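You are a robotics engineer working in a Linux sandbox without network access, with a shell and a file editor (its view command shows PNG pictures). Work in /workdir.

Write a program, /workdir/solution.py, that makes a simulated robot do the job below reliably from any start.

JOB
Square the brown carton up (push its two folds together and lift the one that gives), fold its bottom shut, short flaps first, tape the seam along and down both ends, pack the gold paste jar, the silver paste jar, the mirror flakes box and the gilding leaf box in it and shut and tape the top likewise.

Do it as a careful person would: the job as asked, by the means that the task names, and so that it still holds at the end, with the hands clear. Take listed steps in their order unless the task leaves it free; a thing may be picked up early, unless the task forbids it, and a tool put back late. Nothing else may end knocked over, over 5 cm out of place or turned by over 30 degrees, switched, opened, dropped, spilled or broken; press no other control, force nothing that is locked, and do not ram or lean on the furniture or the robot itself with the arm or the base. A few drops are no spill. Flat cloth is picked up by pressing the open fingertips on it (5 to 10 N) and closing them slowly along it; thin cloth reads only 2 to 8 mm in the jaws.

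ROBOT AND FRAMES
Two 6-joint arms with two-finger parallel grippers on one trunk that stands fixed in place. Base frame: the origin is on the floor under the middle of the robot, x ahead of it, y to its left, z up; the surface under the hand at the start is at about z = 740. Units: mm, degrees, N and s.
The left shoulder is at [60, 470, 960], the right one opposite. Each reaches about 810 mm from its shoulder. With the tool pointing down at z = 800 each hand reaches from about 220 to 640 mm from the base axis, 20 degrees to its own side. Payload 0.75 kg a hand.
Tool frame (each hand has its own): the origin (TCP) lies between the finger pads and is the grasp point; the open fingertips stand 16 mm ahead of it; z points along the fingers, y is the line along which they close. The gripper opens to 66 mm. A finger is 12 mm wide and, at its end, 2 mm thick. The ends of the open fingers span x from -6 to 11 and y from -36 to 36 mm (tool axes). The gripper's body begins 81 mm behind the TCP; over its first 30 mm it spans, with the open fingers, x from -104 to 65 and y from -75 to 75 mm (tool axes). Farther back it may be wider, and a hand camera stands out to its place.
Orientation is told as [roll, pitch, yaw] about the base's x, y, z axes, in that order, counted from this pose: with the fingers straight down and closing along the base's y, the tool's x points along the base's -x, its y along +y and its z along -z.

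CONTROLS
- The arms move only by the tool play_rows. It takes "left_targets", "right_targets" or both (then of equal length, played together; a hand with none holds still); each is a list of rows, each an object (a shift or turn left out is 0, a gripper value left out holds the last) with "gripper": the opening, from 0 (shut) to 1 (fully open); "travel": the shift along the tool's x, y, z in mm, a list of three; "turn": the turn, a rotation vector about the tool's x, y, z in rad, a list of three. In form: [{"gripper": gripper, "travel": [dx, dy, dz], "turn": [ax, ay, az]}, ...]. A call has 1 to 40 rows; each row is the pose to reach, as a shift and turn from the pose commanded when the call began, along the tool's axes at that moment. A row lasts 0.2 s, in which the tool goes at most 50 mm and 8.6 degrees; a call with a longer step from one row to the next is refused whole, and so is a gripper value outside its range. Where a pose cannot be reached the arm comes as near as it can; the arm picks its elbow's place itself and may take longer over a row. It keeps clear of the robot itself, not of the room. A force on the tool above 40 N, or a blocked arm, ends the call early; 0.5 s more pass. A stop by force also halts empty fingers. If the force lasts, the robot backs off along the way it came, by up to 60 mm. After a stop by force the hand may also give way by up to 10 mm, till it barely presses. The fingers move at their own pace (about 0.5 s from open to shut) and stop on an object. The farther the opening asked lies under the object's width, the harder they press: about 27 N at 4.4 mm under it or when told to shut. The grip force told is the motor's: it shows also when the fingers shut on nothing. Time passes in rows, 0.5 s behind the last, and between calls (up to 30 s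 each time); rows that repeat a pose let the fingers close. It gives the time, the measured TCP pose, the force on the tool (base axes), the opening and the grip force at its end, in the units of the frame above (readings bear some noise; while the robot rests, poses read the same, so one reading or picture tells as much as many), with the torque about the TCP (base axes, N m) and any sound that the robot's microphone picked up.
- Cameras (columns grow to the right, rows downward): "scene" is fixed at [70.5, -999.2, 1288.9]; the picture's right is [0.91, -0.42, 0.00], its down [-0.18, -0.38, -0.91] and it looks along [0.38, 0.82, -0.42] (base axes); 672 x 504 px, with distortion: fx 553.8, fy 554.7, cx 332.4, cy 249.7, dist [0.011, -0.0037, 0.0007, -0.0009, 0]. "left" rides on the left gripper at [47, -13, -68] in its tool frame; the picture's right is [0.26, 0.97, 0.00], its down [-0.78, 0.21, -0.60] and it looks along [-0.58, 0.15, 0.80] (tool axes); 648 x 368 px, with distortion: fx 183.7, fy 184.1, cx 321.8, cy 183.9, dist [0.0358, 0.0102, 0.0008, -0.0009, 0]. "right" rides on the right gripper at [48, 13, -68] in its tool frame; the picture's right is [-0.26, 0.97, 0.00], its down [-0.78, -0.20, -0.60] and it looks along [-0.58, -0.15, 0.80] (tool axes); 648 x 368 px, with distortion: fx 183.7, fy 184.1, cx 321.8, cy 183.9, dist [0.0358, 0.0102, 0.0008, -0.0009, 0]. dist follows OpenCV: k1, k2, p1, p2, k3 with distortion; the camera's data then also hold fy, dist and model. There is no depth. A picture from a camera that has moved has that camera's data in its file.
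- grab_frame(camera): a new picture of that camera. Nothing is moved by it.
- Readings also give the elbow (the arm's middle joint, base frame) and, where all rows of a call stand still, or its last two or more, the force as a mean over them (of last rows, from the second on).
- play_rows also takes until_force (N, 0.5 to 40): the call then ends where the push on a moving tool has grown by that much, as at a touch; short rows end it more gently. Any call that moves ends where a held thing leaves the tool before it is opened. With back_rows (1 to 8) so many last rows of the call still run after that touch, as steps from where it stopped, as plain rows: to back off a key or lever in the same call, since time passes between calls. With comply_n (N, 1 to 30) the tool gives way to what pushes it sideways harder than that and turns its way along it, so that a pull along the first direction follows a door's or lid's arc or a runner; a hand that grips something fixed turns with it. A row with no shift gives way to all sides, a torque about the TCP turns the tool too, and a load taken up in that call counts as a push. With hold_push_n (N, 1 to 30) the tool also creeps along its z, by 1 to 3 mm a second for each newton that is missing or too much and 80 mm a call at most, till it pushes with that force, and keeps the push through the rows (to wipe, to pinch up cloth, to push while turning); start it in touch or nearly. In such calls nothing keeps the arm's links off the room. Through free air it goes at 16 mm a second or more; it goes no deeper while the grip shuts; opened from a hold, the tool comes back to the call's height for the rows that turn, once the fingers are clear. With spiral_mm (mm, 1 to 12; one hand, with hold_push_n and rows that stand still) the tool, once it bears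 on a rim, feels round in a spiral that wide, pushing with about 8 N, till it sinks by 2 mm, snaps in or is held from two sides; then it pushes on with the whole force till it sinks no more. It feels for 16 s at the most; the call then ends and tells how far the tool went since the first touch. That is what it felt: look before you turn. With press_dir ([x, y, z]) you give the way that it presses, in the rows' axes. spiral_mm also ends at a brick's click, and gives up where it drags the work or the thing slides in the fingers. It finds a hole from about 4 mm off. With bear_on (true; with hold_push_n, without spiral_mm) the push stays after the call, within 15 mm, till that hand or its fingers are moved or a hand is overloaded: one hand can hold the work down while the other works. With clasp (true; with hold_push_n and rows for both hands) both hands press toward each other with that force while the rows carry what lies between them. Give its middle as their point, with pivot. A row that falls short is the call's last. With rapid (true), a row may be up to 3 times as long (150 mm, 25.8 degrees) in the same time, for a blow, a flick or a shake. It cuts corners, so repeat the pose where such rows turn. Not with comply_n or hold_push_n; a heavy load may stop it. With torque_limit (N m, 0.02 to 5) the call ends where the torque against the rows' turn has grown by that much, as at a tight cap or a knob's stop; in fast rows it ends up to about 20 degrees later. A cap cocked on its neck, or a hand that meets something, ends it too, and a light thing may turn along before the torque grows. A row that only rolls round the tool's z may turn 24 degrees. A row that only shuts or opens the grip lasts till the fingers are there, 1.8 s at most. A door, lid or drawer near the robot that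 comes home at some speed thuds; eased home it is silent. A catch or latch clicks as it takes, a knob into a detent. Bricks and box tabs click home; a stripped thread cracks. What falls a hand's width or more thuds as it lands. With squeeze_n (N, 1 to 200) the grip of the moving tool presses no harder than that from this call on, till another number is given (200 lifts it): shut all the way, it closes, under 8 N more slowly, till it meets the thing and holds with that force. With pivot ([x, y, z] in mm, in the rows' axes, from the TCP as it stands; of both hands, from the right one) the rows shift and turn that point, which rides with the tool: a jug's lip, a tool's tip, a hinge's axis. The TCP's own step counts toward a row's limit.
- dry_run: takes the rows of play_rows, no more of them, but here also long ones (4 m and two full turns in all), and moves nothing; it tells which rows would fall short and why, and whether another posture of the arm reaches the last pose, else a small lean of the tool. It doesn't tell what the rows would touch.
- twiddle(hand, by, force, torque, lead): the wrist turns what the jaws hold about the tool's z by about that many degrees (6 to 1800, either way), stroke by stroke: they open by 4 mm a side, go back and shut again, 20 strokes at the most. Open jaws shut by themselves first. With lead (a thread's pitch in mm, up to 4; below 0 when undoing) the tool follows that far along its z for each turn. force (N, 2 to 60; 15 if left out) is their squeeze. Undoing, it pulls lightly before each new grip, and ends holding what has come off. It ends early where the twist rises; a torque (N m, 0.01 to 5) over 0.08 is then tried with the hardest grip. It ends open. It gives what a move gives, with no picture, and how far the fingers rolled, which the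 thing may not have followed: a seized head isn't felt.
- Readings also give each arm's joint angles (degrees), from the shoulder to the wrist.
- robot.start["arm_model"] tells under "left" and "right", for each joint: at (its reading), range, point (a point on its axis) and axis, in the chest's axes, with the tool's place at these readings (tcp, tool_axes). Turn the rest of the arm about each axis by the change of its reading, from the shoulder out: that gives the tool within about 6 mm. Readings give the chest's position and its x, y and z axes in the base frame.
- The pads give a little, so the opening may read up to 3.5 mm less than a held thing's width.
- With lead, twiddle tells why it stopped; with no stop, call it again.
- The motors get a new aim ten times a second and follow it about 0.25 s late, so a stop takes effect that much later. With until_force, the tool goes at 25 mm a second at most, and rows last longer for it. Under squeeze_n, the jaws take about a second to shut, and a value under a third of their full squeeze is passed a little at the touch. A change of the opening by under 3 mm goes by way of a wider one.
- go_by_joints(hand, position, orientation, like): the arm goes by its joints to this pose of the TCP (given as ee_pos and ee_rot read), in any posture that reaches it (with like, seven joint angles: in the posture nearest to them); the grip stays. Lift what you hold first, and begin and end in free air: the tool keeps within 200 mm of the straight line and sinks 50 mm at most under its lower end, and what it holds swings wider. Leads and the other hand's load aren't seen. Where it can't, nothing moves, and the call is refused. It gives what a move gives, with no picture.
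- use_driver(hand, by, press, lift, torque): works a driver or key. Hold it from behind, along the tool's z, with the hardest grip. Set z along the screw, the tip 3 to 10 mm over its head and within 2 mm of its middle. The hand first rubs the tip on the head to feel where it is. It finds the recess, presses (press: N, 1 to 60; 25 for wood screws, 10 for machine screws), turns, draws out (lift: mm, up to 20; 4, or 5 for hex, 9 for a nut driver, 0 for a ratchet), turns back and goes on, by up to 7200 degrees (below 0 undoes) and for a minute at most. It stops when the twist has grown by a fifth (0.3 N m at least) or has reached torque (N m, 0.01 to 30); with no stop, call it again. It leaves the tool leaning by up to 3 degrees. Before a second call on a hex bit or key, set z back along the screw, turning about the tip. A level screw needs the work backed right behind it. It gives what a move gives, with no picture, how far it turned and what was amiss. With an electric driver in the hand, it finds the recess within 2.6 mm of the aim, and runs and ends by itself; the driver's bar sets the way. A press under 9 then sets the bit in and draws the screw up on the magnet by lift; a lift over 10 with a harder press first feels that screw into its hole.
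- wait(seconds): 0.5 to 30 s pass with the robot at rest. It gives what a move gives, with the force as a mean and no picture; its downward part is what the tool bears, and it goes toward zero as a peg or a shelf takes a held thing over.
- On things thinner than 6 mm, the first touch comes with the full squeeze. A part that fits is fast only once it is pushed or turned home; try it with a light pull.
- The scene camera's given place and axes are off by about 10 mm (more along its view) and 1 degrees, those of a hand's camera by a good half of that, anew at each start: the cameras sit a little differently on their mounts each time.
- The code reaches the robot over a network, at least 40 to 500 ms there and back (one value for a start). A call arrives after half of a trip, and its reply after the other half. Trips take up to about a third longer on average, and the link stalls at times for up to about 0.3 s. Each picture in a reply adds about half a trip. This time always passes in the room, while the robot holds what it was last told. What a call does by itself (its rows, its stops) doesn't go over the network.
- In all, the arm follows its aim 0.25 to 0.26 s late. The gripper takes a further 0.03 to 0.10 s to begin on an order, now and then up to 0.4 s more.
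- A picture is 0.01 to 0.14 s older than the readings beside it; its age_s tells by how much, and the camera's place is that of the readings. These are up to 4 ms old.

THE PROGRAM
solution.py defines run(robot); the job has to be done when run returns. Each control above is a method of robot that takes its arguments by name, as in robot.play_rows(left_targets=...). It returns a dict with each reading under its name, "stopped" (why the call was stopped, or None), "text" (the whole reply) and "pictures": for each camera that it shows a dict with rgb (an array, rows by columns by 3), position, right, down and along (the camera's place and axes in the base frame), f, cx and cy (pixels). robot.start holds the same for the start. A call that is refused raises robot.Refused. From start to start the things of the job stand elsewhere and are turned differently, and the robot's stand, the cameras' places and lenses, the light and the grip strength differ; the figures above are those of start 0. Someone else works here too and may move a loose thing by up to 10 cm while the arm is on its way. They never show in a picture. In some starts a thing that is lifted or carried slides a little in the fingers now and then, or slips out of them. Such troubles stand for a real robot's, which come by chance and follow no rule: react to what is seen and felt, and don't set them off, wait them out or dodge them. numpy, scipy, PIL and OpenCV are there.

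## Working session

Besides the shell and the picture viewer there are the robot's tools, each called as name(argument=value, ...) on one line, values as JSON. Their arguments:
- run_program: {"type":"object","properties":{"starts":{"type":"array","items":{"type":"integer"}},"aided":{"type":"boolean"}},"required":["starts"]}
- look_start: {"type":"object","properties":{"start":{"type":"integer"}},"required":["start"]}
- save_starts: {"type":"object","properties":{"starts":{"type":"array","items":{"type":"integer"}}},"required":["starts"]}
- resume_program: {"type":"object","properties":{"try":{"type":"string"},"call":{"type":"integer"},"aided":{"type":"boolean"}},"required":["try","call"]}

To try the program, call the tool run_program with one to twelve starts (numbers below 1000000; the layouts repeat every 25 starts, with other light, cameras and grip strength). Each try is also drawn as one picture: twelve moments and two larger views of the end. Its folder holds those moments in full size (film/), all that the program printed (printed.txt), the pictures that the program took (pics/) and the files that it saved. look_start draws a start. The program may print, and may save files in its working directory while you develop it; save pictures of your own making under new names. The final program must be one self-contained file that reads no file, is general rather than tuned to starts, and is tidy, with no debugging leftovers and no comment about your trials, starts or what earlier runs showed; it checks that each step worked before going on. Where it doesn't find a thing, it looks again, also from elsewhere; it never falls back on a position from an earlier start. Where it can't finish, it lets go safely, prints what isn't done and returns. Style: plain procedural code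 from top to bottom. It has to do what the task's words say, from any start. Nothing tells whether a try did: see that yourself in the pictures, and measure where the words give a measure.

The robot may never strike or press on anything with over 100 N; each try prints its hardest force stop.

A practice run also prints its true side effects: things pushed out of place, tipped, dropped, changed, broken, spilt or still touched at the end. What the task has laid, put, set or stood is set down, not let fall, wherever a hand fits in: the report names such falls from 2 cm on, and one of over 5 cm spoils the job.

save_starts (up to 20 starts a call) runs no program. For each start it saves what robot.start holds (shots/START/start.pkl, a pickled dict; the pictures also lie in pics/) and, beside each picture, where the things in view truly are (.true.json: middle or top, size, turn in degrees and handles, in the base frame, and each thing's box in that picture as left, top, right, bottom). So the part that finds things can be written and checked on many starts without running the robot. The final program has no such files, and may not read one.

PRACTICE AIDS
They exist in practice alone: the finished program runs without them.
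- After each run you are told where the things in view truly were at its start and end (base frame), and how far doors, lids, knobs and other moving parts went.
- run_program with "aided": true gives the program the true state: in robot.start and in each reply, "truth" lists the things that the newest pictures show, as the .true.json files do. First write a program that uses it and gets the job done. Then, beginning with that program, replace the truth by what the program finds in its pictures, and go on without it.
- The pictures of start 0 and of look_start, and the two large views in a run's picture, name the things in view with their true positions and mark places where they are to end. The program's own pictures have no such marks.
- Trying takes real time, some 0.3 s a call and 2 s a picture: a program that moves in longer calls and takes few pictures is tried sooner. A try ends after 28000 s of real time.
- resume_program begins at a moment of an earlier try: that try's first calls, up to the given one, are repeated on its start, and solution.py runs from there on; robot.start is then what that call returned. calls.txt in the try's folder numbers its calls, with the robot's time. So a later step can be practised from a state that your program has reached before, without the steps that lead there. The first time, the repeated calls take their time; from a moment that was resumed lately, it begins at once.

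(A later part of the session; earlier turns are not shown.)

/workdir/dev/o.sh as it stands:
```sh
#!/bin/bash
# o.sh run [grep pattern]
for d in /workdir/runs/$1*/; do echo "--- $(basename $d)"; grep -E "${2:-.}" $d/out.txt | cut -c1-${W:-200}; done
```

run_program(starts=[88,91,95,99,106,112,104,109], aided=true)

```text
start 88: the program ran to its end; ended at 886 s after 495 calls; force stops 0; side effects: none; picture: runs/055_start88/film.png
truly, at the start (base frame, mm): brown carton middle [405.0, -110.0, 742.0], turned -90.0 degrees; gold paste jar middle [586.0, 137.0, 758.0], turned 128.0 degrees; brown carton inside top [365.0, -110.0, 813.0], turned -90.0 degrees; silver paste jar middle [299.0, 128.0, 758.0], turned -148.0 degrees; mirror flakes box middle [461.0, 40.0, 757.0], turned 99.0 degrees; gilding leaf box middle [434.0, 200.0, 754.0], turned -126.0 degrees; brown carton left bottom flap middle [328.0, -80.0, 748.0], turned to 0.0 degrees (shut 90.0, open 0.0); brown carton front bottom flap middle [324.0, -110.0, 742.0], turned to 0.0 degrees (shut 90.0, open 0.0); brown carton left wall middle [405.0, -80.0, 748.0], turned to 2.0 degrees (shut 90.0, open 0.0); brown carton back bottom flap middle [324.0, -250.0, 751.0], turned to 0.0 degrees (shut 90.0, open 0.0); brown carton back wall middle [405.0, -250.0, 751.0], turned to 178.0 degrees (shut 90.0, open 0.0); brown carton left top flap middle [482.0, -80.0, 748.0], turned to 0.0 degrees (shut 90.0, open 0.0); brown carton front top flap middle [486.0, -110.0, 742.0], turned to 0.0 degrees (shut 90.0, open 0.0); brown carton right bottom flap middle [328.0, -280.0, 744.0], turned to -0.0 degrees (shut 90.0, open 0.0); brown carton right wall middle [405.0, -280.0, 744.0],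 turned to 2.0 degrees (shut 90.0, open 0.0); brown carton back top flap middle [486.0, -250.0, 751.0], turned to 0.0 degrees (shut 90.0, open 0.0)
truly, at the end (base frame, mm): brown carton middle [373.0, 43.0, 787.0], turned -12.0 degrees; brown carton left wall middle [258.0, -6.0, 787.0], turned to 90.3 degrees (shut 90.0, open 0.0); brown carton left top flap middle [293.0, -14.0, 829.0], turned to 90.0 degrees (shut 90.0, open 0.0); brown carton back top flap middle [350.0, -62.0, 833.0], turned to 90.2 degrees (shut 90.0, open 0.0); brown carton front top flap middle [365.0, 8.0, 833.0], turned to 90.3 degrees (shut 90.0, open 0.0); brown carton back wall middle [342.0, -97.0, 787.0], turned to 89.7 degrees (shut 90.0, open 0.0); brown carton back bottom flap middle [350.0, -62.0, 742.0], turned to 90.0 degrees (shut 90.0, open 0.0); brown carton right top flap middle [422.0, -41.0, 829.0], turned to 90.0 degrees (shut 90.0, open 0.0); brown carton right wall middle [457.0, -48.0, 787.0], turned to 90.3 degrees (shut 90.0, open 0.0)
truly, parts that move: brown carton left bottom flap turns from 90 (shut) to 0 (open) degrees: 0 at the start, 0 to 151.1 on the way, 89.7 at the end; brown carton front bottom flap turns from 90 (shut) to 0 (open) degrees: 0 at the start, -1.9 to 90.3 on the way, 90 at the end; brown carton left wall turns from 90 (shut) to 0 (open) degrees: 2 at the start, 2 to 135 on the way, 90.3 at the end; brown carton back bottom flap turns from 90 (shut) to 0 (open) degrees: 0 at the start, -9.5 to 90.4 on the way, 90 at the end; brown carton back wall turns from 90 (shut) to 0 (open) degrees: 178 at the start, 45 to 178 on the way, 89.7 at the end; brown carton left top flap turns from 90 (shut) to 0 (open) degrees: 0 at the start, 0 to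 129.1 on the way, 90 at the end; brown carton front top flap turns from 90 (shut) to 0 (open) degrees: 0 at the start, -96.6 to 90.3 on the way, 90.3 at the end; brown carton right bottom flap turns from 90 (shut) to 0 (open) degrees: -0 at the start, -0 to 152.1 on the way, 89.7 at the end

start 91: the program ran to its end; ended at 1086 s after 519 calls; force stops 0; side effects: none; picture: runs/055_start91/film.png
truly, at the start (base frame, mm): brown carton middle [371.0, -129.0, 742.0], turned -69.0 degrees; gold paste jar middle [306.0, 206.0, 758.0], turned -113.0 degrees; brown carton inside top [334.0, -143.0, 813.0], turned -69.0 degrees; silver paste jar middle [565.0, 169.0, 758.0], turned 111.0 degrees; mirror flakes box middle [337.0, 93.0, 757.0], turned 121.0 degrees; gilding leaf box middle [454.0, 64.0, 754.0], turned 109.0 degrees; brown carton left bottom flap middle [288.0, -128.0, 748.0], turned to 0.0 degrees (shut 90.0, open 0.0); brown carton front bottom flap middle [295.0, -158.0, 742.0], turned to 0.0 degrees (shut 90.0, open 0.0); brown carton left wall middle [360.0, -101.0, 748.0], turned to 2.0 degrees (shut 90.0, open 0.0); brown carton left top flap middle [433.0, -73.0, 748.0], turned to 0.0 degrees (shut 90.0, open 0.0); brown carton front top flap middle [447.0, -100.0, 742.0], turned to 0.0 degrees (shut 90.0, open 0.0); brown carton back bottom flap middle [345.0, -289.0, 751.0], turned to 0.0 degrees (shut 90.0, open 0.0); brown carton back wall middle [421.0, -260.0, 751.0], turned to 178.0 degrees (shut 90.0, open 0.0); brown carton right bottom flap middle [359.0, -315.0, 744.0], turned to -0.0 degrees (shut 90.0, open 0.0); brown carton right wall middle [432.0, -288.0, 744.0], turned to 2.0 degrees (shut 90.0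, open 0.0); brown carton back top flap middle [497.0, -231.0, 751.0], turned to 0.0 degrees (shut 90.0, open 0.0)
truly, at the end (base frame, mm): brown carton middle [383.0, 35.0, 787.0], turned -9.0 degrees; brown carton left wall middle [270.0, -20.0, 787.0], turned to 90.6 degrees (shut 90.0, open 0.0); brown carton left top flap middle [305.0, -26.0, 829.0], turned to 90.0 degrees (shut 90.0, open 0.0); brown carton back top flap middle [364.0, -72.0, 833.0], turned to 90.1 degrees (shut 90.0, open 0.0); brown carton front top flap middle [377.0, 0.0, 833.0], turned to 90.3 degrees (shut 90.0, open 0.0); brown carton back wall middle [358.0, -107.0, 787.0], turned to 89.4 degrees (shut 90.0, open 0.0); brown carton back bottom flap middle [364.0, -72.0, 742.0], turned to 90.0 degrees (shut 90.0, open 0.0); brown carton right wall middle [471.0, -53.0, 787.0], turned to 90.6 degrees (shut 90.0, open 0.0)
truly, parts that move: brown carton left bottom flap turns from 90 (shut) to 0 (open) degrees: 0 at the start, 0 to 151 on the way, 89.7 at the end; brown carton front bottom flap turns from 90 (shut) to 0 (open) degrees: 0 at the start, 0 to 90.4 on the way, 90 at the end; brown carton left wall turns from 90 (shut) to 0 (open) degrees: 2 at the start, 2 to 135 on the way, 90.6 at the end; brown carton left top flap turns from 90 (shut) to 0 (open) degrees: 0 at the start, 0 to 129.1 on the way, 90 at the end; brown carton front top flap turns from 90 (shut) to 0 (open) degrees: 0 at the start, -97.7 to 90.3 on the way, 90.3 at the end; brown carton back bottom flap turns from 90 (shut) to 0 (open) degrees: 0 at the start, -10.5 to 90.4 on the way, 90 at the end; brown carton back wall turns from 90 (shut) to 0 (open) degrees: 178 at the start, 45 to 178 on the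 way, 89.4 at the end; brown carton right bottom flap turns from 90 (shut) to 0 (open) degrees: -0 at the start, -0 to 157.3 on the way, 89.7 at the end
solution.py:773: RuntimeWarning: overflow encountered in multiply
  return CELL * cv2.distanceTransform(1 - cv2.morphologyEx(np.uint8(other), cv2.MORPH_OPEN, np.ones((6, 6))), cv2.DIST_L2, 5)

start 95: the program ran to its end; ended at 1276 s after 691 calls; force stops 0; side effects: none; picture: runs/055_start95/film.png
truly, at the start (base frame, mm): brown carton middle [438.0, -174.0, 742.0], turned -60.0 degrees; gold paste jar middle [294.0, -27.0, 758.0], turned 60.0 degrees; brown carton inside top [403.0, -194.0, 813.0], turned -60.0 degrees; silver paste jar middle [473.0, 138.0, 758.0], turned -171.0 degrees; mirror flakes box middle [432.0, 3.0, 757.0], turned -130.0 degrees; gilding leaf box middle [560.0, 60.0, 754.0], turned 3.0 degrees; brown carton left bottom flap middle [356.0, -186.0, 748.0], turned to 0.0 degrees (shut 90.0, open 0.0); brown carton front bottom flap middle [367.0, -214.0, 742.0], turned to 0.0 degrees (shut 90.0, open 0.0); brown carton left wall middle [423.0, -148.0, 748.0], turned to 2.0 degrees (shut 90.0, open 0.0); brown carton back bottom flap middle [437.0, -336.0, 751.0], turned to 0.0 degrees (shut 90.0, open 0.0); brown carton back wall middle [508.0, -295.0, 751.0], turned to 178.0 degrees (shut 90.0, open 0.0); brown carton left top flap middle [490.0, -109.0, 748.0], turned to 0.0 degrees (shut 90.0, open 0.0); brown carton front top flap middle [508.0, -133.0, 742.0], turned to 0.0 degrees (shut 90.0, open 0.0); brown carton right bottom flap middle [456.0, -360.0, 744.0], turned to -0.0 degrees (shut 90.0, open 0.0); brown carton back top flap middle [578.0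, -254.0, 751.0], turned to 0.0 degrees (shut 90.0, open 0.0); brown carton right top flap middle [590.0, -282.0, 744.0], turned to -0.0 degrees (shut 90.0, open 0.0)
truly, at the end (base frame, mm): brown carton middle [396.0, 40.0, 787.0], turned -19.0 degrees; brown carton left wall middle [276.0, 6.0, 787.0], turned to 90.0 degrees (shut 90.0, open 0.0); brown carton left top flap middle [310.0, -6.0, 829.0], turned to 90.0 degrees (shut 90.0, open 0.0); brown carton back top flap middle [360.0, -61.0, 833.0], turned to 90.2 degrees (shut 90.0, open 0.0); brown carton front top flap middle [384.0, 7.0, 833.0], turned to 90.3 degrees (shut 90.0, open 0.0); brown carton back wall middle [348.0, -95.0, 787.0], turned to 90.0 degrees (shut 90.0, open 0.0); brown carton back bottom flap middle [360.0, -61.0, 742.0], turned to 90.0 degrees (shut 90.0, open 0.0); brown carton right top flap middle [435.0, -49.0, 829.0], turned to 90.0 degrees (shut 90.0, open 0.0); brown carton right wall middle [468.0, -61.0, 787.0], turned to 90.0 degrees (shut 90.0, open 0.0)
truly, parts that move: brown carton left bottom flap turns from 90 (shut) to 0 (open) degrees: 0 at the start, 0 to 153.3 on the way, 89.7 at the end; brown carton front bottom flap turns from 90 (shut) to 0 (open) degrees: 0 at the start, 0 to 90.3 on the way, 90 at the end; brown carton left wall turns from 90 (shut) to 0 (open) degrees: 2 at the start, 2 to 135 on the way, 90 at the end; brown carton back bottom flap turns from 90 (shut) to 0 (open) degrees: 0 at the start, -8.1 to 90.4 on the way, 90 at the end; brown carton back wall turns from 90 (shut) to 0 (open) degrees: 178 at the start, 45 to 178 on the way, 90 at the end; brown carton left top flap turns from 90 (shut) to 0 (open) degrees: 0 at the start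, 0 to 129.1 on the way, 90 at the end; brown carton front top flap turns from 90 (shut) to 0 (open) degrees: 0 at the start, -93.7 to 90.3 on the way, 90.3 at the end; brown carton right bottom flap turns from 90 (shut) to 0 (open) degrees: -0 at the start, -0.2 to 150.8 on the way, 89.7 at the end

start 99: the program crashed; ended at 285 s after 169 calls; force stops 0; side effects: none; picture: runs/055_start99/film.png
truly, at the start (base frame, mm): gold paste jar middle [410.0, 146.0, 758.0], turned 35.0 degrees; brown carton inside top [445.0, -142.0, 813.0], turned -78.0 degrees; silver paste jar middle [496.0, 236.0, 758.0], turned -112.0 degrees; mirror flakes box middle [504.0, 99.0, 757.0], turned -111.0 degrees; gilding leaf box middle [636.0, 87.0, 754.0], turned -11.0 degrees; brown carton left bottom flap middle [402.0, -120.0, 748.0], turned to 0.0 degrees (shut 90.0, open 0.0); brown carton front bottom flap middle [405.0, -151.0, 742.0], turned to 0.0 degrees (shut 90.0, open 0.0); brown carton left wall middle [478.0, -104.0, 748.0], turned to 2.0 degrees (shut 90.0, open 0.0); brown carton back bottom flap middle [435.0, -287.0, 751.0], turned to 0.0 degrees (shut 90.0, open 0.0); brown carton right bottom flap middle [445.0, -316.0, 744.0], turned to -0.0 degrees (shut 90.0, open 0.0); brown carton back wall middle [514.0, -270.0, 751.0], turned to 178.0 degrees (shut 90.0, open 0.0); brown carton left top flap middle [553.0, -87.0, 748.0], turned to 0.0 degrees (shut 90.0, open 0.0); brown carton front top flap middle [563.0, -116.0, 742.0], turned to 0.0 degrees (shut 90.0, open 0.0); brown carton right wall middle [521.0, -299.0, 744.0], turned to 2.0 degrees (shut 90.0, open 0.0); brown carton back top flap middle [594.0, -252.0, 751.0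], turned to 0.0 degrees (shut 90.0, open 0.0); brown carton right top flap middle [596.0, -282.0, 744.0], turned to -0.0 degrees (shut 90.0, open 0.0)
truly, at the end (base frame, mm): brown carton middle [424.0, -19.0, 742.0], turned -90.0 degrees; gold paste jar middle [601.0, 112.0, 758.0], turned 45.0 degrees; brown carton inside top [385.0, -19.0, 814.0], turned -90.0 degrees; silver paste jar middle [496.0, 236.0, 758.0], turned -112.0 degrees; mirror flakes box middle [511.0, 151.0, 757.0], turned -35.0 degrees; gilding leaf box middle [599.0, 213.0, 754.0], turned -51.0 degrees; brown carton back bottom flap middle [343.0, -139.0, 818.0], turned to 0.2 degrees (shut 90.0, open 0.0); brown carton right bottom flap middle [347.0, -180.0, 778.0], turned to -0.1 degrees (shut 90.0, open 0.0); brown carton back wall middle [425.0, -138.0, 818.0], turned to 149.0 degrees (shut 90.0, open 0.0); brown carton right wall middle [425.0, -180.0, 778.0], turned to 31.0 degrees (shut 90.0, open 0.0); brown carton back top flap middle [506.0, -138.0, 818.0], turned to 0.0 degrees (shut 90.0, open 0.0); brown carton right top flap middle [502.0, -179.0, 778.0], turned to -0.0 degrees (shut 90.0, open 0.0); brown carton front bottom flap middle [343.0, -19.0, 742.0], turned to -0.1 degrees (shut 90.0, open 0.0); brown carton left bottom flap middle [347.0, 22.0, 781.0], turned to 0.1 degrees (shut 90.0, open 0.0); brown carton left wall middle [424.0, 22.0, 781.0], turned to 31.0 degrees (shut 90.0, open 0.0); brown carton front top flap middle [506.0, -18.0, 742.0], turned to 1.2 degrees (shut 90.0, open 0.0)
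truly, parts that move: brown carton left bottom flap turns from 90 (shut) to 0 (open) degrees: 0 at the start, 0 to 0.1 on the way, 0.1 at the end; brown carton front bottom flap turns from 90 (shut) to 0 (open) degrees: 0 at the start, -0.1 to 0.2 on the way, -0.1 at the end; brown carton left wall turns from 90 (shut) to 0 (open) degrees: 2 at the start, 2 to 82.4 on the way, 31 at the end; brown carton back bottom flap turns from 90 (shut) to 0 (open) degrees: 0 at the start, 0 to 0.2 on the way, 0.2 at the end; brown carton right bottom flap turns from 90 (shut) to 0 (open) degrees: -0 at the start, -0.1 to -0 on the way, -0.1 at the end; brown carton back wall turns from 90 (shut) to 0 (open) degrees: 178 at the start, 97.6 to 178 on the way, 149 at the end; brown carton left top flap turns from 90 (shut) to 0 (open) degrees: 0 at the start, 0 to 0.1 on the way, 0.1 at the end; brown carton front top flap turns from 90 (shut) to 0 (open) degrees: 0 at the start, 0 to 1.2 on the way, 1.2 at the end
Stopped: there is no room to put the mirror flakes box aside. Not done: square the carton up, stand it bottom up, fold the bottom shut, tape the bottom, turn it over, open the top, pack the gold paste jar, pack the silver paste jar, pack the mirror flakes box, pack the gilding leaf box, fold the top shut, tape the top.
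Traceback (most recent call last):
  File "solution.py", line 2012, in run
    for u,w,hd in (150,-70,145),(-160,-30,10): travel({'right':(o+F@vec(u,w,25),slant(F,0,0,hd))}); cv2.imwrite(f'end{u}.png',look('right')[0]['rgb'][...,::-1])
                                               ~~~~~~^^^^^^^^^^^^^^^^^^^^^^^^^^^^^^^^^^^^^^^^^^^^^
  File "solution.py", line 869, in travel
    paths[hand] = route(hand, goal, ends[OTHER[hand]])
                  ~~~~~^^^^^^^^^^^^^^^^^^^^^^^^^^^^^^^
  File "solution.py", line 860, in route
    raise Trouble(f"the {hand} hand has no clear way to {np.round(goal[0])}")
<run_path>.Trouble: the right hand has no clear way to [394. 140. 858.]

start 106: the program ran to its end; ended at 744 s after 413 calls; force stops 0; side effects: none; picture: runs/055_start106/film.png
truly, at the start (base frame, mm): brown carton middle [387.0, -180.0, 742.0], turned -67.0 degrees; gold paste jar middle [207.0, -32.0, 758.0], turned 5.0 degrees; brown carton inside top [351.0, -196.0, 813.0], turned -67.0 degrees; silver paste jar middle [500.0, 97.0, 758.0], turned 88.0 degrees; mirror flakes box middle [301.0, 57.0, 757.0], turned 0.0 degrees; gilding leaf box middle [523.0, -6.0, 754.0], turned 17.0 degrees; brown carton back wall middle [442.0, -309.0, 751.0], turned to 178.0 degrees (shut 90.0, open 0.0); brown carton back bottom flap middle [367.0, -341.0, 751.0], turned to 0.0 degrees (shut 90.0, open 0.0); brown carton front bottom flap middle [312.0, -212.0, 742.0], turned to 0.0 degrees (shut 90.0, open 0.0); brown carton left wall middle [375.0, -153.0, 748.0], turned to 2.0 degrees (shut 90.0, open 0.0); brown carton left bottom flap middle [304.0, -183.0, 748.0], turned to 0.0 degrees (shut 90.0, open 0.0); brown carton right wall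 middle [454.0, -337.0, 744.0], turned to 2.0 degrees (shut 90.0, open 0.0); brown carton right bottom flap middle [382.0, -367.0, 744.0], turned to -0.0 degrees (shut 90.0, open 0.0); brown carton back top flap middle [517.0, -277.0, 751.0], turned to 0.0 degrees (shut 90.0, open 0.0); brown carton front top flap middle [462.0, -149.0, 742.0], turned to 0.0 degrees (shut 90.0, open 0.0); brown carton left top flap middle [447.0, -122.0, 748.0], turned to 0.0 degrees (shut 90.0, open 0.0)
truly, at the end (base frame, mm): brown carton middle [401.0, 38.0, 856.0], turned 161.0 degrees; gold paste jar middle [403.0, 150.0, 758.0], turned 107.0 degrees; brown carton inside top [378.0, -30.0, 896.0], turned 161.0 degrees; silver paste jar middle [500.0, 97.0, 758.0], turned 88.0 degrees; mirror flakes box middle [302.0, 146.0, 757.0], turned -3.0 degrees; gilding leaf box middle [581.0, -157.0, 754.0], turned 31.0 degrees; brown carton right wall middle [281.0, 3.0, 856.0], turned to 90.0 degrees (shut 90.0, open 0.0); brown carton right bottom flap middle [315.0, -9.0, 898.0], turned to 90.5 degrees (shut 90.0, open 0.0); brown carton right top flap middle [281.0, 3.0, 779.0], turned to -0.0 degrees (shut 90.0, open 0.0); brown carton back bottom flap middle [366.0, -64.0, 902.0], turned to 90.2 degrees (shut 90.0, open 0.0); brown carton front bottom flap middle [389.0, 4.0, 902.0], turned to 90.4 degrees (shut 90.0, open 0.0); brown carton back wall middle [354.0, -98.0, 856.0], turned to 90.0 degrees (shut 90.0, open 0.0); brown carton back top flap middle [354.0, -98.0, 775.0], turned to -0.4 degrees (shut 90.0, open 0.0); brown carton front top flap middle [401.0, 37.0, 775.0], turned to 0.9 degrees (shut 90.0, open 0.0); brown carton left wall middle [474.0, -64.0,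 856.0], turned to 90.0 degrees (shut 90.0, open 0.0); brown carton left top flap middle [474.0, -64.0, 779.0], turned to 0.0 degrees (shut 90.0, open 0.0)
truly, parts that move: brown carton back wall turns from 90 (shut) to 0 (open) degrees: 178 at the start, 45 to 178 on the way, 90 at the end; brown carton back bottom flap turns from 90 (shut) to 0 (open) degrees: 0 at the start, -11.5 to 90.4 on the way, 90.2 at the end; brown carton front bottom flap turns from 90 (shut) to 0 (open) degrees: 0 at the start, 0 to 90.4 on the way, 90.4 at the end; brown carton left wall turns from 90 (shut) to 0 (open) degrees: 2 at the start, 2 to 135 on the way, 90 at the end; brown carton left bottom flap turns from 90 (shut) to 0 (open) degrees: 0 at the start, 0 to 153.7 on the way, 91.1 at the end; brown carton right wall turns from 90 (shut) to 0 (open) degrees: 2 at the start, 2 to 135 on the way, 90 at the end; brown carton right bottom flap turns from 90 (shut) to 0 (open) degrees: -0 at the start, -0 to 154.3 on the way, 90.5 at the end; brown carton back top flap turns from 90 (shut) to 0 (open) degrees: 0 at the start, -0.8 to 1.3 on the way, -0.4 at the end
Stopped: the tape gun has slid in the fingers. Not done: tape the bottom, turn it over, open the top, pack the gold paste jar, pack the silver paste jar, pack the mirror flakes box, pack the gilding leaf box, fold the top shut, tape the top.

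start 112: the program crashed; ended at 261 s after 170 calls; force stops 0; side effects: none; picture: runs/055_start112/film.png
truly, at the start (base frame, mm): brown carton middle [446.0, -203.0, 742.0], turned -70.0 degrees; gold paste jar middle [365.0, 151.0, 758.0], turned 120.0 degrees; brown carton inside top [408.0, -217.0, 813.0], turned -70.0 degrees; silver paste jar middle [492.0, 133.0, 758.0], turned 171.0 degrees; mirror flakes box middle [492.0, 27.0, 757.0], turned -150.0 degrees; gilding leaf box middle [605.0, 34.0, 754.0], turned 72.0 degrees; brown carton left bottom flap middle [363.0, -201.0, 748.0], turned to 0.0 degrees (shut 90.0, open 0.0); brown carton front bottom flap middle [369.0, -231.0, 742.0], turned to 0.0 degrees (shut 90.0, open 0.0); brown carton left wall middle [435.0, -175.0, 748.0], turned to 2.0 degrees (shut 90.0, open 0.0); brown carton back bottom flap middle [417.0, -363.0, 751.0], turned to 0.0 degrees (shut 90.0, open 0.0); brown carton back wall middle [493.0, -335.0, 751.0], turned to 178.0 degrees (shut 90.0, open 0.0); brown carton right bottom flap middle [430.0, -390.0, 744.0], turned to -0.0 degrees (shut 90.0, open 0.0); brown carton left top flap middle [508.0, -149.0, 748.0], turned to 0.0 degrees (shut 90.0, open 0.0); brown carton front top flap middle [522.0, -176.0, 742.0], turned to 0.0 degrees (shut 90.0, open 0.0); brown carton back top flap middle [570.0, -307.0, 751.0], turned to 0.0 degrees (shut 90.0, open 0.0); red tape gun middle [483.0, -522.0, 769.0], turned 15.0 degrees
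truly, at the end (base frame, mm): brown carton middle [400.0, -14.0, 742.0], turned -91.0 degrees; gold paste jar middle [314.0, 186.0, 758.0], turned 144.0 degrees; brown carton inside top [360.0, -13.0, 813.0], turned -91.0 degrees; silver paste jar middle [492.0, 133.0, 758.0], turned 171.0 degrees; mirror flakes box middle [568.0, 186.0, 757.0], turned 152.0 degrees; gilding leaf box middle [605.0, 34.0, 754.0], turned 72.0 degrees; brown carton back bottom flap middle [317.0, -130.0, 822.0], turned to 0.0 degrees (shut 90.0, open 0.0); brown carton right bottom flap middle [320.0, -172.0, 780.0], turned to 0.0 degrees (shut 90.0, open 0.0); brown carton back wall middle [398.0, -131.0, 822.0], turned to 146.9 degrees (shut 90.0, open 0.0); brown carton right wall middle [397.0, -174.0, 780.0], turned to 33.1 degrees (shut 90.0, open 0.0); brown carton back top flap middle [479.0, -133.0, 822.0], turned to 0.0 degrees (shut 90.0, open 0.0); brown carton right top flap middle [475.0, -175.0, 780.0], turned to -0.0 degrees (shut 90.0, open 0.0); brown carton front bottom flap middle [319.0, -13.0, 742.0], turned to 0.2 degrees (shut 90.0, open 0.0); brown carton left bottom flap middle [323.0, 30.0, 783.0], turned to 0.1 degrees (shut 90.0, open 0.0); brown carton left wall middle [401.0, 28.0, 784.0], turned to 33.1 degrees (shut 90.0, open 0.0); brown carton front top flap middle [481.0, -15.0, 742.0], turned to 1.1 degrees (shut 90.0, open 0.0)
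truly, parts that move: brown carton left bottom flap turns from 90 (shut) to 0 (open) degrees: 0 at the start, 0 to 0.1 on the way, 0.1 at the end; brown carton front bottom flap turns from 90 (shut) to 0 (open) degrees: 0 at the start, 0 to 0.2 on the way, 0.2 at the end; brown carton left wall turns from 90 (shut) to 0 (open) degrees: 2 at the start, 2 to 83.4 on the way, 33.1 at the end; brown carton back bottom flap turns from 90 (shut) to 0 (open) degrees: 0 at the start, 0 to 0 on the way, 0 at the end; brown carton back wall turns from 90 (shut) to 0 (open) degrees: 178 at the start, 96.6 to 178 on the way, 146.9 at the end; brown carton right bottom flap turns from 90 (shut) to 0 (open) degrees: -0 at the start, -0 to -0 on the way, 0 at the end; brown carton left top flap turns from 90 (shut) to 0 (open) degrees: 0 at the start, 0 to 0 on the way, 0 at the end; brown carton front top flap turns from 90 (shut) to 0 (open) degrees: 0 at the start, 0 to 1.1 on the way, 1.1 at the end
solution.py:773: RuntimeWarning: overflow encountered in multiply
  return CELL * cv2.distanceTransform(1 - cv2.morphologyEx(np.uint8(other), cv2.MORPH_OPEN, np.ones((6, 6))), cv2.DIST_L2, 5)
Stopped: there is no room to put the silver paste jar aside. Not done: square the carton up, stand it bottom up, fold the bottom shut, tape the bottom, turn it over, open the top, pack the gold paste jar, pack the silver paste jar, pack the mirror flakes box, pack the gilding leaf box, fold the top shut, tape the top.
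Traceback (most recent call last):
  File "solution.py", line 2012, in run
    for u,w,hd in (150,-70,145),(-160,-30,10): travel({'right':(o+F@vec(u,w,25),slant(F,0,0,hd))}); cv2.imwrite(f'end{u}.png',look('right')[0]['rgb'][...,::-1])
                                               ~~~~~~^^^^^^^^^^^^^^^^^^^^^^^^^^^^^^^^^^^^^^^^^^^^^
  File "solution.py", line 869, in travel
    paths[hand] = route(hand, goal, ends[OTHER[hand]])
                  ~~~~~^^^^^^^^^^^^^^^^^^^^^^^^^^^^^^^
  File "solution.py", line 860, in route
    raise Trouble(f"the {hand} hand has no clear way to {np.round(goal[0])}")
<run_path>.Trouble: the right hand has no clear way to [380. 148. 858.]

start 104: the program ran to its end; ended at 1299 s after 739 calls; force stops 0; side effects: none; picture: runs/055_start104/film.png
truly, at the start (base frame, mm): brown carton middle [336.0, -99.0, 742.0], turned -63.0 degrees; gold paste jar middle [313.0, 186.0, 758.0], turned -153.0 degrees; brown carton inside top [301.0, -117.0, 813.0], turned -63.0 degrees; silver paste jar middle [618.0, 43.0, 758.0], turned 137.0 degrees; mirror flakes box middle [393.0, 84.0, 757.0], turned 69.0 degrees; gilding leaf box middle [562.0, -83.0, 754.0], turned -128.0 degrees; brown carton left bottom flap middle [253.0, -107.0, 748.0], turned to 0.0 degrees (shut 90.0, open 0.0); brown carton front bottom flap middle [264.0, -136.0, 742.0], turned to 0.0 degrees (shut 90.0, open 0.0); brown carton left top flap middle [391.0, -37.0, 748.0], turned to 0.0 degrees (shut 90.0, open 0.0); brown carton left wall middle [322.0, -72.0, 748.0], turned to 2.0 degrees (shut 90.0, open 0.0); brown carton back bottom flap middle [327.0, -261.0, 751.0], turned to 0.0 degrees (shut 90.0, open 0.0); brown carton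 back wall middle [400.0, -224.0, 751.0], turned to 178.0 degrees (shut 90.0, open 0.0); brown carton front top flap middle [409.0, -62.0, 742.0], turned to 0.0 degrees (shut 90.0, open 0.0); brown carton back top flap middle [472.0, -187.0, 751.0], turned to 0.0 degrees (shut 90.0, open 0.0)
truly, at the end (base frame, mm): brown carton middle [383.0, 35.0, 787.0], turned -11.0 degrees; brown carton left wall middle [270.0, -16.0, 787.0], turned to 89.4 degrees (shut 90.0, open 0.0); brown carton left top flap middle [305.0, -23.0, 829.0], turned to 90.0 degrees (shut 90.0, open 0.0); brown carton back top flap middle [364.0, -71.0, 833.0], turned to 90.1 degrees (shut 90.0, open 0.0); brown carton front top flap middle [376.0, 0.0, 833.0], turned to 90.3 degrees (shut 90.0, open 0.0); brown carton back wall middle [357.0, -106.0, 787.0], turned to 90.6 degrees (shut 90.0, open 0.0); brown carton right top flap middle [435.0, -48.0, 829.0], turned to 90.0 degrees (shut 90.0, open 0.0); brown carton right wall middle [470.0, -54.0, 787.0], turned to 89.4 degrees (shut 90.0, open 0.0)
truly, parts that move: brown carton left bottom flap turns from 90 (shut) to 0 (open) degrees: 0 at the start, 0 to 154.7 on the way, 89.7 at the end; brown carton front bottom flap turns from 90 (shut) to 0 (open) degrees: 0 at the start, 0 to 90.4 on the way, 90 at the end; brown carton left top flap turns from 90 (shut) to 0 (open) degrees: 0 at the start, 0 to 129.1 on the way, 90 at the end; brown carton left wall turns from 90 (shut) to 0 (open) degrees: 2 at the start, 2 to 135 on the way, 89.4 at the end; brown carton back bottom flap turns from 90 (shut) to 0 (open) degrees: 0 at the start, -7.4 to 90.4 on the way, 90 at the end; brown carton back wall turns from 90 (shut) to 0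 (open) degrees: 178 at the start, 45 to 178 on the way, 90.6 at the end; brown carton front top flap turns from 90 (shut) to 0 (open) degrees: 0 at the start, -95.4 to 90.3 on the way, 90.3 at the end; brown carton back top flap turns from 90 (shut) to 0 (open) degrees: 0 at the start, -100.7 to 90.3 on the way, 90.1 at the end

start 109: the program ran to its end; ended at 917 s after 533 calls; force stops 0; side effects: none; picture: runs/055_start109/film.png
truly, at the start (base frame, mm): gold paste jar middle [591.0, 186.0, 758.0], turned 84.0 degrees; brown carton inside top [444.0, -114.0, 813.0], turned -113.0 degrees; silver paste jar middle [429.0, 40.0, 758.0], turned -40.0 degrees; mirror flakes box middle [344.0, 96.0, 757.0], turned 104.0 degrees; gilding leaf box middle [550.0, 45.0, 754.0], turned -74.0 degrees; brown carton back bottom flap middle [350.0, -226.0, 751.0], turned to 0.0 degrees (shut 90.0, open 0.0); brown carton right bottom flap middle [342.0, -255.0, 744.0], turned to -0.0 degrees (shut 90.0, open 0.0); brown carton back wall middle [425.0, -258.0, 751.0], turned to 178.0 degrees (shut 90.0, open 0.0); brown carton right wall middle [413.0, -286.0, 744.0], turned to 2.0 degrees (shut 90.0, open 0.0); brown carton front bottom flap middle [406.0, -98.0, 742.0], turned to 0.0 degrees (shut 90.0, open 0.0); brown carton left bottom flap middle [421.0, -72.0, 748.0], turned to 0.0 degrees (shut 90.0, open 0.0); brown carton back top flap middle [500.0, -291.0, 751.0], turned to 0.0 degrees (shut 90.0, open 0.0); brown carton left wall middle [492.0, -102.0, 748.0], turned to 2.0 degrees (shut 90.0, open 0.0); brown carton right top flap middle [484.0, -317.0, 744.0], turned to -0.0 degrees (shut 90.0, open 0.0); brown carton front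 top flap middle [555.0, -162.0, 742.0], turned to 0.0 degrees (shut 90.0, open 0.0); brown carton left top flap middle [563.0, -133.0, 748.0], turned to 0.0 degrees (shut 90.0, open 0.0)
truly, at the end (base frame, mm): brown carton middle [380.0, 42.0, 787.0], turned -11.0 degrees; brown carton left wall middle [265.0, -8.0, 787.0], turned to 90.8 degrees (shut 90.0, open 0.0); brown carton left top flap middle [300.0, -16.0, 829.0], turned to 90.0 degrees (shut 90.0, open 0.0); brown carton back top flap middle [357.0, -63.0, 833.0], turned to 90.1 degrees (shut 90.0, open 0.0); brown carton front top flap middle [373.0, 7.0, 833.0], turned to 90.3 degrees (shut 90.0, open 0.0); brown carton back wall middle [350.0, -98.0, 787.0], turned to 89.2 degrees (shut 90.0, open 0.0); brown carton right top flap middle [430.0, -40.0, 829.0], turned to 90.0 degrees (shut 90.0, open 0.0); brown carton right wall middle [465.0, -48.0, 787.0], turned to 90.8 degrees (shut 90.0, open 0.0)
truly, parts that move: brown carton back bottom flap turns from 90 (shut) to 0 (open) degrees: 0 at the start, -9.8 to 90.3 on the way, 90 at the end; brown carton right bottom flap turns from 90 (shut) to 0 (open) degrees: -0 at the start, -0 to 150.5 on the way, 89.7 at the end; brown carton back wall turns from 90 (shut) to 0 (open) degrees: 178 at the start, 45 to 178 on the way, 89.2 at the end; brown carton right wall turns from 90 (shut) to 0 (open) degrees: 2 at the start, 2 to 135 on the way, 90.8 at the end; brown carton front bottom flap turns from 90 (shut) to 0 (open) degrees: 0 at the start, -0.1 to 90.3 on the way, 90 at the end; brown carton left bottom flap turns from 90 (shut) to 0 (open) degrees: 0 at the start, 0 to 150.2 on the way, 89.7 at the end; brown carton back top flap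 turns from 90 (shut) to 0 (open) degrees: 0 at the start, -97.8 to 90.3 on the way, 90.1 at the end; brown carton left wall turns from 90 (shut) to 0 (open) degrees: 2 at the start, 2 to 135 on the way, 90.8 at the end
```

```bash
cd /workdir/dev && W=170 ./o.sh 055 'TROUBLE|STOPPED|heard|END|JOINTS'
```

```text
--- 055_start104
TROUBLE Trouble("the tape didn't stick to the carton's end") [('tape_seam', 1736), ('lay_tape', 1718), ('press_on_wall', 1683)]
#243 heard get_>put_gun_back:1634 snap
#310 heard tape>lay_tape:1710 snap
TROUBLE Trouble('the tape tore off early') [('tape_seam', 1736), ('lay_tape', 1710), ('roll', 1672)]
TROUBLE Trouble("the tape didn't stick to the carton's end") [('tape_seam', 1736), ('lay_tape', 1718), ('press_on_wall', 1683)]
#381 heard get_>put_gun_back:1634 snap
#444 heard tape>lay_tape:1720 snap
#718 heard tape>lay_tape:1720 snap
END C[372 -33 -10 89 47 0] B:,,, T:90,90,90,90 mir[69 -22 -69]t0 real 1770 calls 739 sim 1298.3
--- 055_start106
#160 STOPPED shut>crease_short:1515 stopped in row 2 (right hand): the held thing left the tool; the commanded pose is now the measured one
#163 STOPPED shut>crease_short:1515 stopped in row 2 (right hand): the held thing left the tool; the commanded pose is now the measured one
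#206 STOPPED tape>lay_tape:1689 stopped in row 8 (right hand): the held thing left the tool; the commanded pose is now the measured one
#206 JOINTS tape>lay_tape:1689 left [59 -1 95 -9 57 15] [73 25 77 -50 57 79]
#206 JOINTS tape>lay_tape:1689 right [-40 7 135 73 38 26] [40 0 80 13 57 -43]
#207 JOINTS tape>lay_tape:1689 right [-40 7 136 73 38 26] [40 0 80 13 57 -43]
TROUBLE Trouble('stopped in row 8 (right hand): the held thing left the tool; the commanded pose is now the measured one') [('tape_seam', 1736), ('lay_tape', 1689), ('app
TROUBLE Trouble("the tape didn't stick to the carton's end") [('tape_seam', 1736), ('lay_tape', 1718), ('press_on_wall', 1683)]
#276 heard >get_clear:1842 snap
TROUBLE Trouble("the tape didn't stick to the carton's end") [('tape_seam', 1736), ('lay_tape', 1718), ('press_on_wall', 1683)]
#360 heard get_>put_gun_back:1634 snap
TROUBLE Trouble('the tape gun has slid in the fingers') [('tape_seam', 1735), ('take_gun', 1627), ('g', 1955), ('check_gun', 1588)]
#401 STOPPED >get_clear:1842 stopped in row 1 (right hand): the held thing left the tool; the commanded pose is now the measured one
#401 JOINTS >get_clear:1842 left [54 -10 101 3 57 -4] [54 -12 90 2 70 -3]
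END C[377 -31 -20 90 116 0] B:91,90,90,90 T:0,-0,1,-0  real 978 calls 413 sim 743.8
--- 055_start109
#149 STOPPED shut>crease_short:1515 stopped in row 2 (right hand): the held thing left the tool; the commanded pose is now the measured one
#241 heard tape>lay_tape:1720 snap
#488 heard tape>lay_tape:1697 snap, rip
#510 heard tape>lay_tape:1720 snap, rip
#512 heard tape>lay_tape:1726 snap
END C[366 -29 -11 91 47 0] B:,,, T:90,90,90,90 mir[64 -23 -69]t0 real 1124 calls 533 sim 917.1
--- 055_start112
#123 heard >raise_fold:1341 thud
TROUBLE Trouble('there is no room to put the silver paste jar aside') [('square_up', 1360), ('make_room', 1188), ('put_aside', 1160), ('take_item', 1054), ('plan', 1157)]
TROUBLE Trouble('there is no room to put the silver paste jar aside') [('square_up', 1360), ('make_room', 1188), ('put_aside', 1160), ('take_item', 1054), ('plan', 1157)]
TROUBLE Trouble('there is no room to put the silver paste jar aside') [('square_up', 1360), ('make_room', 1188), ('put_aside', 1160), ('take_item', 1054), ('plan', 1157)]
TROUBLE Trouble('there is no room to put the silver paste jar aside') [('square_up', 1360), ('make_room', 1188), ('put_aside', 1160), ('take_item', 1054), ('plan', 1157)]
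--- 055_start88
#205 heard tape>lay_tape:1720 rip, snap
#474 heard tape>lay_tape:1720 snap, rip, snap, rip
#476 heard tape>lay_tape:1726 snap
END C[369 -27 -12 90 47 0] B:,,,90 T:90,90,90,90 mir[69 -20 -69]t0 real 1136 calls 495 sim 886.1
--- 055_start91
#139 STOPPED shut>crease_short:1515 stopped in row 2 (right hand): the held thing left the tool; the commanded pose is now the measured one
#224 heard tape>lay_tape:1720 snap
#499 heard tape>lay_tape:1720 snap
END C[371 -34 -9 91 47 0] B:,,,90 T:90,90,90,90  real 1348 calls 519 sim 1084.9
--- 055_start95
#159 STOPPED shut>crease_short:1515 stopped in row 2 (right hand): the held thing left the tool; the commanded pose is now the measured one
#248 heard tape>lay_tape:1720 snap
TROUBLE Trouble("the tape didn't stick to the carton's end") [('tape_seam', 1736), ('lay_tape', 1718), ('press_on_wall', 1683)]
#526 heard get_>put_gun_back:1634 snap
#566 heard tape>lay_tape:1697 snap, rip
#568 heard tape>lay_tape:1697 snap, rip
TROUBLE Trouble("the tape didn't stick to the carton's end") [('tape_seam', 1736), ('lay_tape', 1718), ('press_on_wall', 1683)]
#598 heard get_>put_gun_back:1634 snap
#670 heard tape>lay_tape:1720 snap
END C[377 -30 -20 90 47 0] B:,,,90 T:90,90,90,90  real 1619 calls 691 sim 1275.6
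--- 055_start99
#118 heard >raise_fold:1341 thud
TROUBLE Trouble('there is no room to put the mirror flakes box aside') [('square_up', 1360), ('make_room', 1188), ('put_aside', 1160), ('take_item', 1054), ('plan', 1157)
TROUBLE Trouble('there is no room to put the mirror flakes box aside') [('square_up', 1360), ('make_room', 1188), ('put_aside', 1160), ('take_item', 1054), ('plan', 1157)
TROUBLE Trouble('there is no room to put the mirror flakes box aside') [('square_up', 1360), ('make_room', 1188), ('put_aside', 1160), ('take_item', 1054), ('plan', 1157)
TROUBLE Trouble('there is no room to put the mirror flakes box aside') [('square_up', 1360), ('make_room', 1188), ('put_aside', 1160), ('take_item', 1054), ('plan', 1157)
```

```bash
cd /workdir/dev && cat tr.sh tp.sh; sed -n 1341p ../solution.py; for r in 99 112 88 91; do echo == $r; grep 'raise_fold' ../runs/055_start$r/trace.txt | grep -v '>>' | tail -n 13 | sed -E 's/ B:.*//; s/>raise_fold//' | cut -c1-170 | awk -v r=$r '{ if (r>90 && r!=91 ? NR>6 : NR>3&&NR<10) print }'; done
```

```text
#!/bin/bash
# tr.sh run_glob from to [sed-removal letter B/T/BT]
f=$(ls -d /workdir/runs/$1/)trace.txt
awk -v a=$2 -v b=$3 '{ if (match($0,/#[0-9]+/)) n=substr($0,RSTART+1,RLENGTH-1)+0; if (n>=a && n<=b) print }' $f | sed -E "s/ [${4:-X}]:[^ ]*//g; s/>find_carton:[0-9]+/>fc/" | cut -c1-${W:-210}
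#!/bin/bash
# short tape trace
grep -E 'lay_tape|slid|TROUBLE|gun \[' /workdir/runs/$1/trace.txt | grep -vE 'JOINTS|>> #|L\[[^R]*C\[' | sed -E 's/ [0-9]+s [a-z>]*>lay_tape//; s/ (L\[.*)?R\[[^]]*\]/ /; s/ [BT]:[^ ]*//g; s/(C\[[^ ]* [^ ]* [^ ]*)[^]]*/\1/; s/ q[0-9]+//' | awk -F'[: ]' '{k=$2; if(k!=p || $1==">>") print l; p=k; l=$0} END{print l}' | cut -c1-130
    move({"left": at_fold("left", at, -220, 170)})
== 99
#118 204s :1341 L[411 144 923]e[1 0 1]F[9 -6 -2]w0.0 q102 C[425 -20 -90 31 40 0]
#119 207s :1342 L[410 145 923]e[0 1 1]F[6 -4 -2]w0.0 q102 R[414 -157 878]e[-1 -3 -6]F[-6 -3 2]w10.7 q103 C[425 -20 -90 31 40 0]
#120 210s :1343 L[409 145 923]e[0 1 1]F[5 -3 -2]w0.0 q103 R[413 -104 844]e[-1 -3 -6]F[-6 -5 2]w10.7 q97 C[425 -20 -90 31 40 0]
#121 212s :1344 R[414 -103 844]e[-1 -2 -6]F[-4 -4 3]w10.7 q97 C[425 -20 -90 31 40 0]
#122 215s :1345 L[409 146 924]e[-1 2 2]F[3 -3 -2]w0.0 q103 R[414 -166 881]e[-2 -1 -7]F[6 4 -3]w10.7 q104 C[425 -20 -90 31 40 0]
#123 217s :1346 L[409 146 924]e[-1 2 2]F[4 -2 -1]w0.0 q103 R[417 -211 890]e[0 0 -2]F[7 3 -3]w10.7 q108 C[425 -20 -90 31 40 0]
#124 220s :1348 R[418 -249 931]e[1 0 0]F[0 1 -5]w10.7 q108 C[425 -20 -90 31 40 0]
== 112
#123 190s :1341 L[406 139 920]e[1 -1 -1]F[7 -6 -2]w0.0 q102 C[406 -13 -91 34 42 0]
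#124 192s :1342 L[406 141 921]e[1 1 -1]F[6 -4 -3]w0.0 q102 R[412 -160 879]e[-2 -3 -5]F[-6 -2 2]w10.3 q104 C[406 -13 -91 34 42 0]
#125 195s :1343 L[406 141 921]e[1 1 -1]F[5 -3 -2]w0.0 q102 R[413 -108 845]e[0 -3 -5]F[-4 -3 2]w10.3 q99 C[406 -13 -91 34 43 0]
#126 197s :1344 R[414 -107 845]e[2 -2 -5]F[0 -1 2]w10.3 q99 C[406 -13 -91 34 43 0]
#127 200s :1345 L[405 141 921]e[1 1 -1]F[4 -3 -3]w0.0 q102 R[414 -171 882]e[0 -2 -6]F[7 4 -3]w10.3 q105 C[406 -13 -91 33 42 0]
#128 202s :1346 L[405 142 922]e[1 2 0]F[4 -3 -2]w0.0 q102 R[416 -215 889]e[0 0 -3]F[6 4 -2]w10.3 q109 C[406 -13 -91 33 42 0]
#129 204s :1348 R[418 -253 931]e[2 0 0]F[0 1 -5]w10.3 q109 C[406 -13 -91 33 42 0]
== 88
#68 118s :1338 L[436 1 754]e[-3 -3 -1]F[-3 10 1]w0.0 q65 R[377 -258 890]e[1 5 6]F[-8 -6 8]w10.8 q128 C[407 -108 -103 76 71 0]
#69 119s :1339 L[437 1 754]e[-2 -2 -2]F[-7 7 3]w0.0 q65 R[382 -239 894]e[1 2 3]F[-7 -4 11]w11.5 q125 C[407 -108 -103 84 73 0]
#70 120s :1340 L[451 49 823]e[1 -3 1]F[8 -6 -4]w0.0 q73 C[407 -108 -103 85 74 0]
#71 122s :1341 L[466 116 923]e[0 -3 1]F[-1 0 -4]w0.0 q76 C[407 -108 -103 85 74 0]
#72 125s :1342 L[467 117 925]e[0 -3 3]F[2 -1 -3]w0.0 q76 R[398 -171 884]e[0 -1 1]F[-3 -3 6]w11.5 q115 C[407 -108 -103 113 68 0]
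#73 127s :1343 L[467 117 926]e[1 -3 4]F[2 -1 -3]w0.0 q76 R[412 -121 855]e[2 -2 5]F[-7 -7 11]w10.8 q107 C[411 -101 -103 135 53 0]
== 91
#91 172s :1338 L[429 -6 754]e[-7 -7 -1]F[2 2 1]w0.0 q65 R[381 -263 890]e[0 4 6]F[-7 -5 4]w10.4 q126 C[406 -117 -100 77 72 0]
#92 174s :1339 L[435 -1 754]e[-1 -2 -1]F[-1 0 2]w0.0 q65 R[384 -243 894]e[-1 1 3]F[-5 -4 8]w10.9 q124 C[406 -117 -100 85 74 0]
#93 175s :1340 L[446 49 821]e[-1 -1 -1]F[7 -6 -4]w0.0 q75 C[406 -117 -100 86 73 0]
#94 177s :1341 L[460 118 920]e[-1 -1 -1]F[6 -4 -2]w0.0 q79 C[406 -116 -100 86 74 0]
#95 180s :1342 L[459 119 922]e[-2 0 0]F[7 -5 -2]w0.0 q80 R[399 -175 883]e[-2 -2 -1]F[-5 -3 4]w10.7 q114 C[406 -116 -100 114 67 0]
#96 183s :1343 L[459 119 922]e[-2 1 1]F[6 -4 -3]w0.0 q80 R[414 -123 856]e[3 -2 6]F[-3 -4 9]w10.5 q106 C[410 -105 -101 135 53 0]
```

```bash
cd /workdir/dev && for a in "99 110 118" "112 115 123"; do set -- $a; ./tr.sh 055_start$1 $2 $3 BT | sed 's/>raise_fold//' | cut -c1-150; done; ./tr.sh 055_start88 62 67 BT| sed 's/>raise_fold//' | cut -c1-150; echo; for d in ../runs/05[0-5]*/; do grep -B3 -m1 -E 'raise_fold:[0-9]+ L\[[0-9 -]* 9[0-9][0-9]\][^R]*C\[' $d/trace.txt | head -2 | tail -1 | sed -E "s/.*R\[/$(basename $d) R[/; s/ B:.*//" ; done
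```

```text
>>   #110 fit :1320 w1 [411 -86 -87 32] sh0.77 err[-1.1  0.6  1.2  0.1] 
#111 191s :1323 L[412 33 760]e[0 1 0]F[-5 6 4]w0.0 q88 R[419 -346 813]e[0 0 0]F[1 0 3]w10.7 q118 C[412 -86 -89 32 41 0]  
#112 193s :1325 L[412 32 754]e[0 0 2]F[-9 9 9]w0.0 q87 C[412 -86 -89 32 41 0]  
#113 194s :1334 L[412 31 754]e[0 0 2]F[-1 2 4]w0.0 q87 C[412 -86 -89 32 41 0]  
#114 196s :1334 L[413 26 757]e[1 0 1]F[-6 6 2]w0.0 q86 R[417 -321 818]e[-2 3 -3]F[1 -1 -4]w10.7 q117 C[412 -86 -89 32 41 0]  
#115 199s :1338 L[406 20 758]e[-6 -6 2]F[-5 8 1]w0.0 q85 R[414 -244 881]e[-3 6 -2]F[2 -2 -3]w10.6 q112 C[408 -93 -88 77 73 1]  
#116 201s :1339 L[413 25 758]e[1 -2 2]F[-1 2 0]w0.0 q85 R[415 -226 886]e[-2 0 -5]F[-7 -5 2]w10.6 q110 C[413 -88 -89 82 75 1]  
#117 202s :1340 L[412 75 821]e[1 1 -1]F[6 -5 -4]w0.0 q96 C[413 -48 -89 69 107 12]  
>> #118 heard :1341 thud
#118 204s :1341 L[411 144 923]e[1 0 1]F[9 -6 -2]w0.0 q102 C[425 -20 -90 31 40 0]  thud
>>   #115 fit :1320 w1 [407 -91 -88 34] sh0.80 err[-1.   0.4  0.3  0.1] 
#116 178s :1323 L[408 28 759]e[0 0 -1]F[-2 4 3]w0.0 q87 R[419 -347 818]e[-1 0 0]F[2 0 2]w10.3 q118 C[408 -91 -88 34 42 0]  
#117 180s :1325 L[409 27 754]e[1 0 2]F[-8 11 11]w0.0 q87 C[408 -91 -88 34 42 0]  
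#118 180s :1334 L[409 27 754]e[1 0 2]F[-1 1 5]w0.0 q87 C[408 -91 -88 34 42 0]  
#119 182s :1334 L[409 22 758]e[1 0 2]F[-6 6 1]w0.0 q86 R[417 -324 822]e[-2 1 -2]F[1 -1 -4]w10.0 q118 C[408 -92 -88 34 43 0]  
#120 185s :1338 L[402 16 759]e[-6 -6 2]F[-6 6 1]w0.0 q85 R[414 -248 881]e[-3 5 -3]F[0 -2 -3]w10.0 q113 C[404 -100 -87 77 73 1]  
#121 187s :1339 L[409 20 759]e[0 -2 2]F[-3 4 1]w0.0 q85 R[415 -231 885]e[-2 -1 -5]F[-6 -4 2]w10.0 q111 C[409 -95 -88 83 76 1]  
#122 188s :1340 L[408 71 817]e[1 1 -5]F[6 -4 -5]w0.0 q95 C[408 -54 -88 69 105 11]  
>> #123 heard :1341 thud
#123 190s :1341 L[406 139 920]e[1 -1 -1]F[7 -6 -2]w0.0 q102 C[406 -13 -91 34 42 0]  thud
#62 107s :1329 L[440 4 756]e[1 0 0]F[-8 10 3]w0.0 q66 R[357 -355 759]e[3 -1 1]F[-3 -3 6]w10.2 q138 C[411 -102 -103 2 6 0]  
#63 108s :1332 L[440 3 756]e[1 0 0]F[-4 14 6]w0.0 q65 R[358 -355 759]e[3 -2 1]F[-10 -12 14]w9.9 q138 C[411 -103 -103 2 6 0]  
#64 108s :1332 R[358 -355 758]e[3 -2 1]F[0 -11 3]w9.6 q138 C[411 -103 -103 2 6 0]  
#65 109s :1332 L[440 3 756]e[2 0 0]F[-4 24 6]w0.0 q65 R[357 -354 758]e[3 -1 0]F[-4 -17 3]w9.0 q138 C[411 -103 -103 2 6 0]  
#66 112s :1332 L[440 2 756]e[1 -1 0]F[7 20 9]w0.0 q65 R[354 -352 771]e[-1 1 0]F[-2 -18 -6]w8.4 q138 C[410 -103 -104 7 12 0]  
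#67 114s :1338 L[440 2 756]e[1 -1 0]F[1 18 4]w0.0 q65 R[356 -347 799]e[0 -2 -1]F[-6 -17 -2]w8.7 q138 C[410 -103 -104 19 27 0]  

053_start77 R[339 -270 893]e[0 1 3]F[-6 -4 12]w11.5 q134 C[358 -136 -99 82 73 0]
053_start79 R[414 -227 893]e[0 1 3]F[-5 -5 9]w10.9 q110 C[400 -95 -87 83 73 0]
053_start81 R[440 -311 882]e[-3 2 -8]F[9 0 -2]w10.8 q98 C[379 -167 -66 2 6 0]
053_start84 R[398 -238 893]e[0 1 3]F[-6 -5 11]w10.9 q122 C[432 -109 -104 83 73 0]
053_start85 R[381 -239 894]e[0 3 3]F[-7 -3 10]w11.3 q125 C[407 -112 -102 85 74 0]
053_start87 R[415 -284 886]e[-3 2 -5]F[-1 -1 -3]w10.4 q113 C[410 -129 -88 2 6 0]
055_start104 R[412 -226 894]e[0 1 4]F[-4 -6 7]w10.8 q109 C[397 -93 -84 83 73 0]
055_start106 R[441 -311 881]e[-3 2 -9]F[9 1 -2]w10.9 q98 C[379 -164 -67 2 6 0]
055_start109 R[400 -239 893]e[0 1 3]F[-5 -5 9]w11.1 q122 C[430 -110 -105 83 73 0]
055_start112 R[417 -284 892]e[0 1 2]F[-1 -3 5]w10.5 q114 C[410 -152 -87 83 73 0]
055_start88 R[382 -239 894]e[1 2 3]F[-7 -4 11]w11.5 q125 C[407 -108 -103 84 73 0]
055_start91 R[384 -243 894]e[-1 1 3]F[-5 -4 8]w10.9 q124 C[406 -117 -100 85 74 0]
055_start95 R[389 -269 891]e[0 2 0]F[-7 -4 10]w10.7 q124 C[406 -140 -99 85 74 0]
055_start99 R[417 -283 891]e[0 0 1]F[-2 -3 2]w11.2 q114 C[413 -147 -88 82 73 0]
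```

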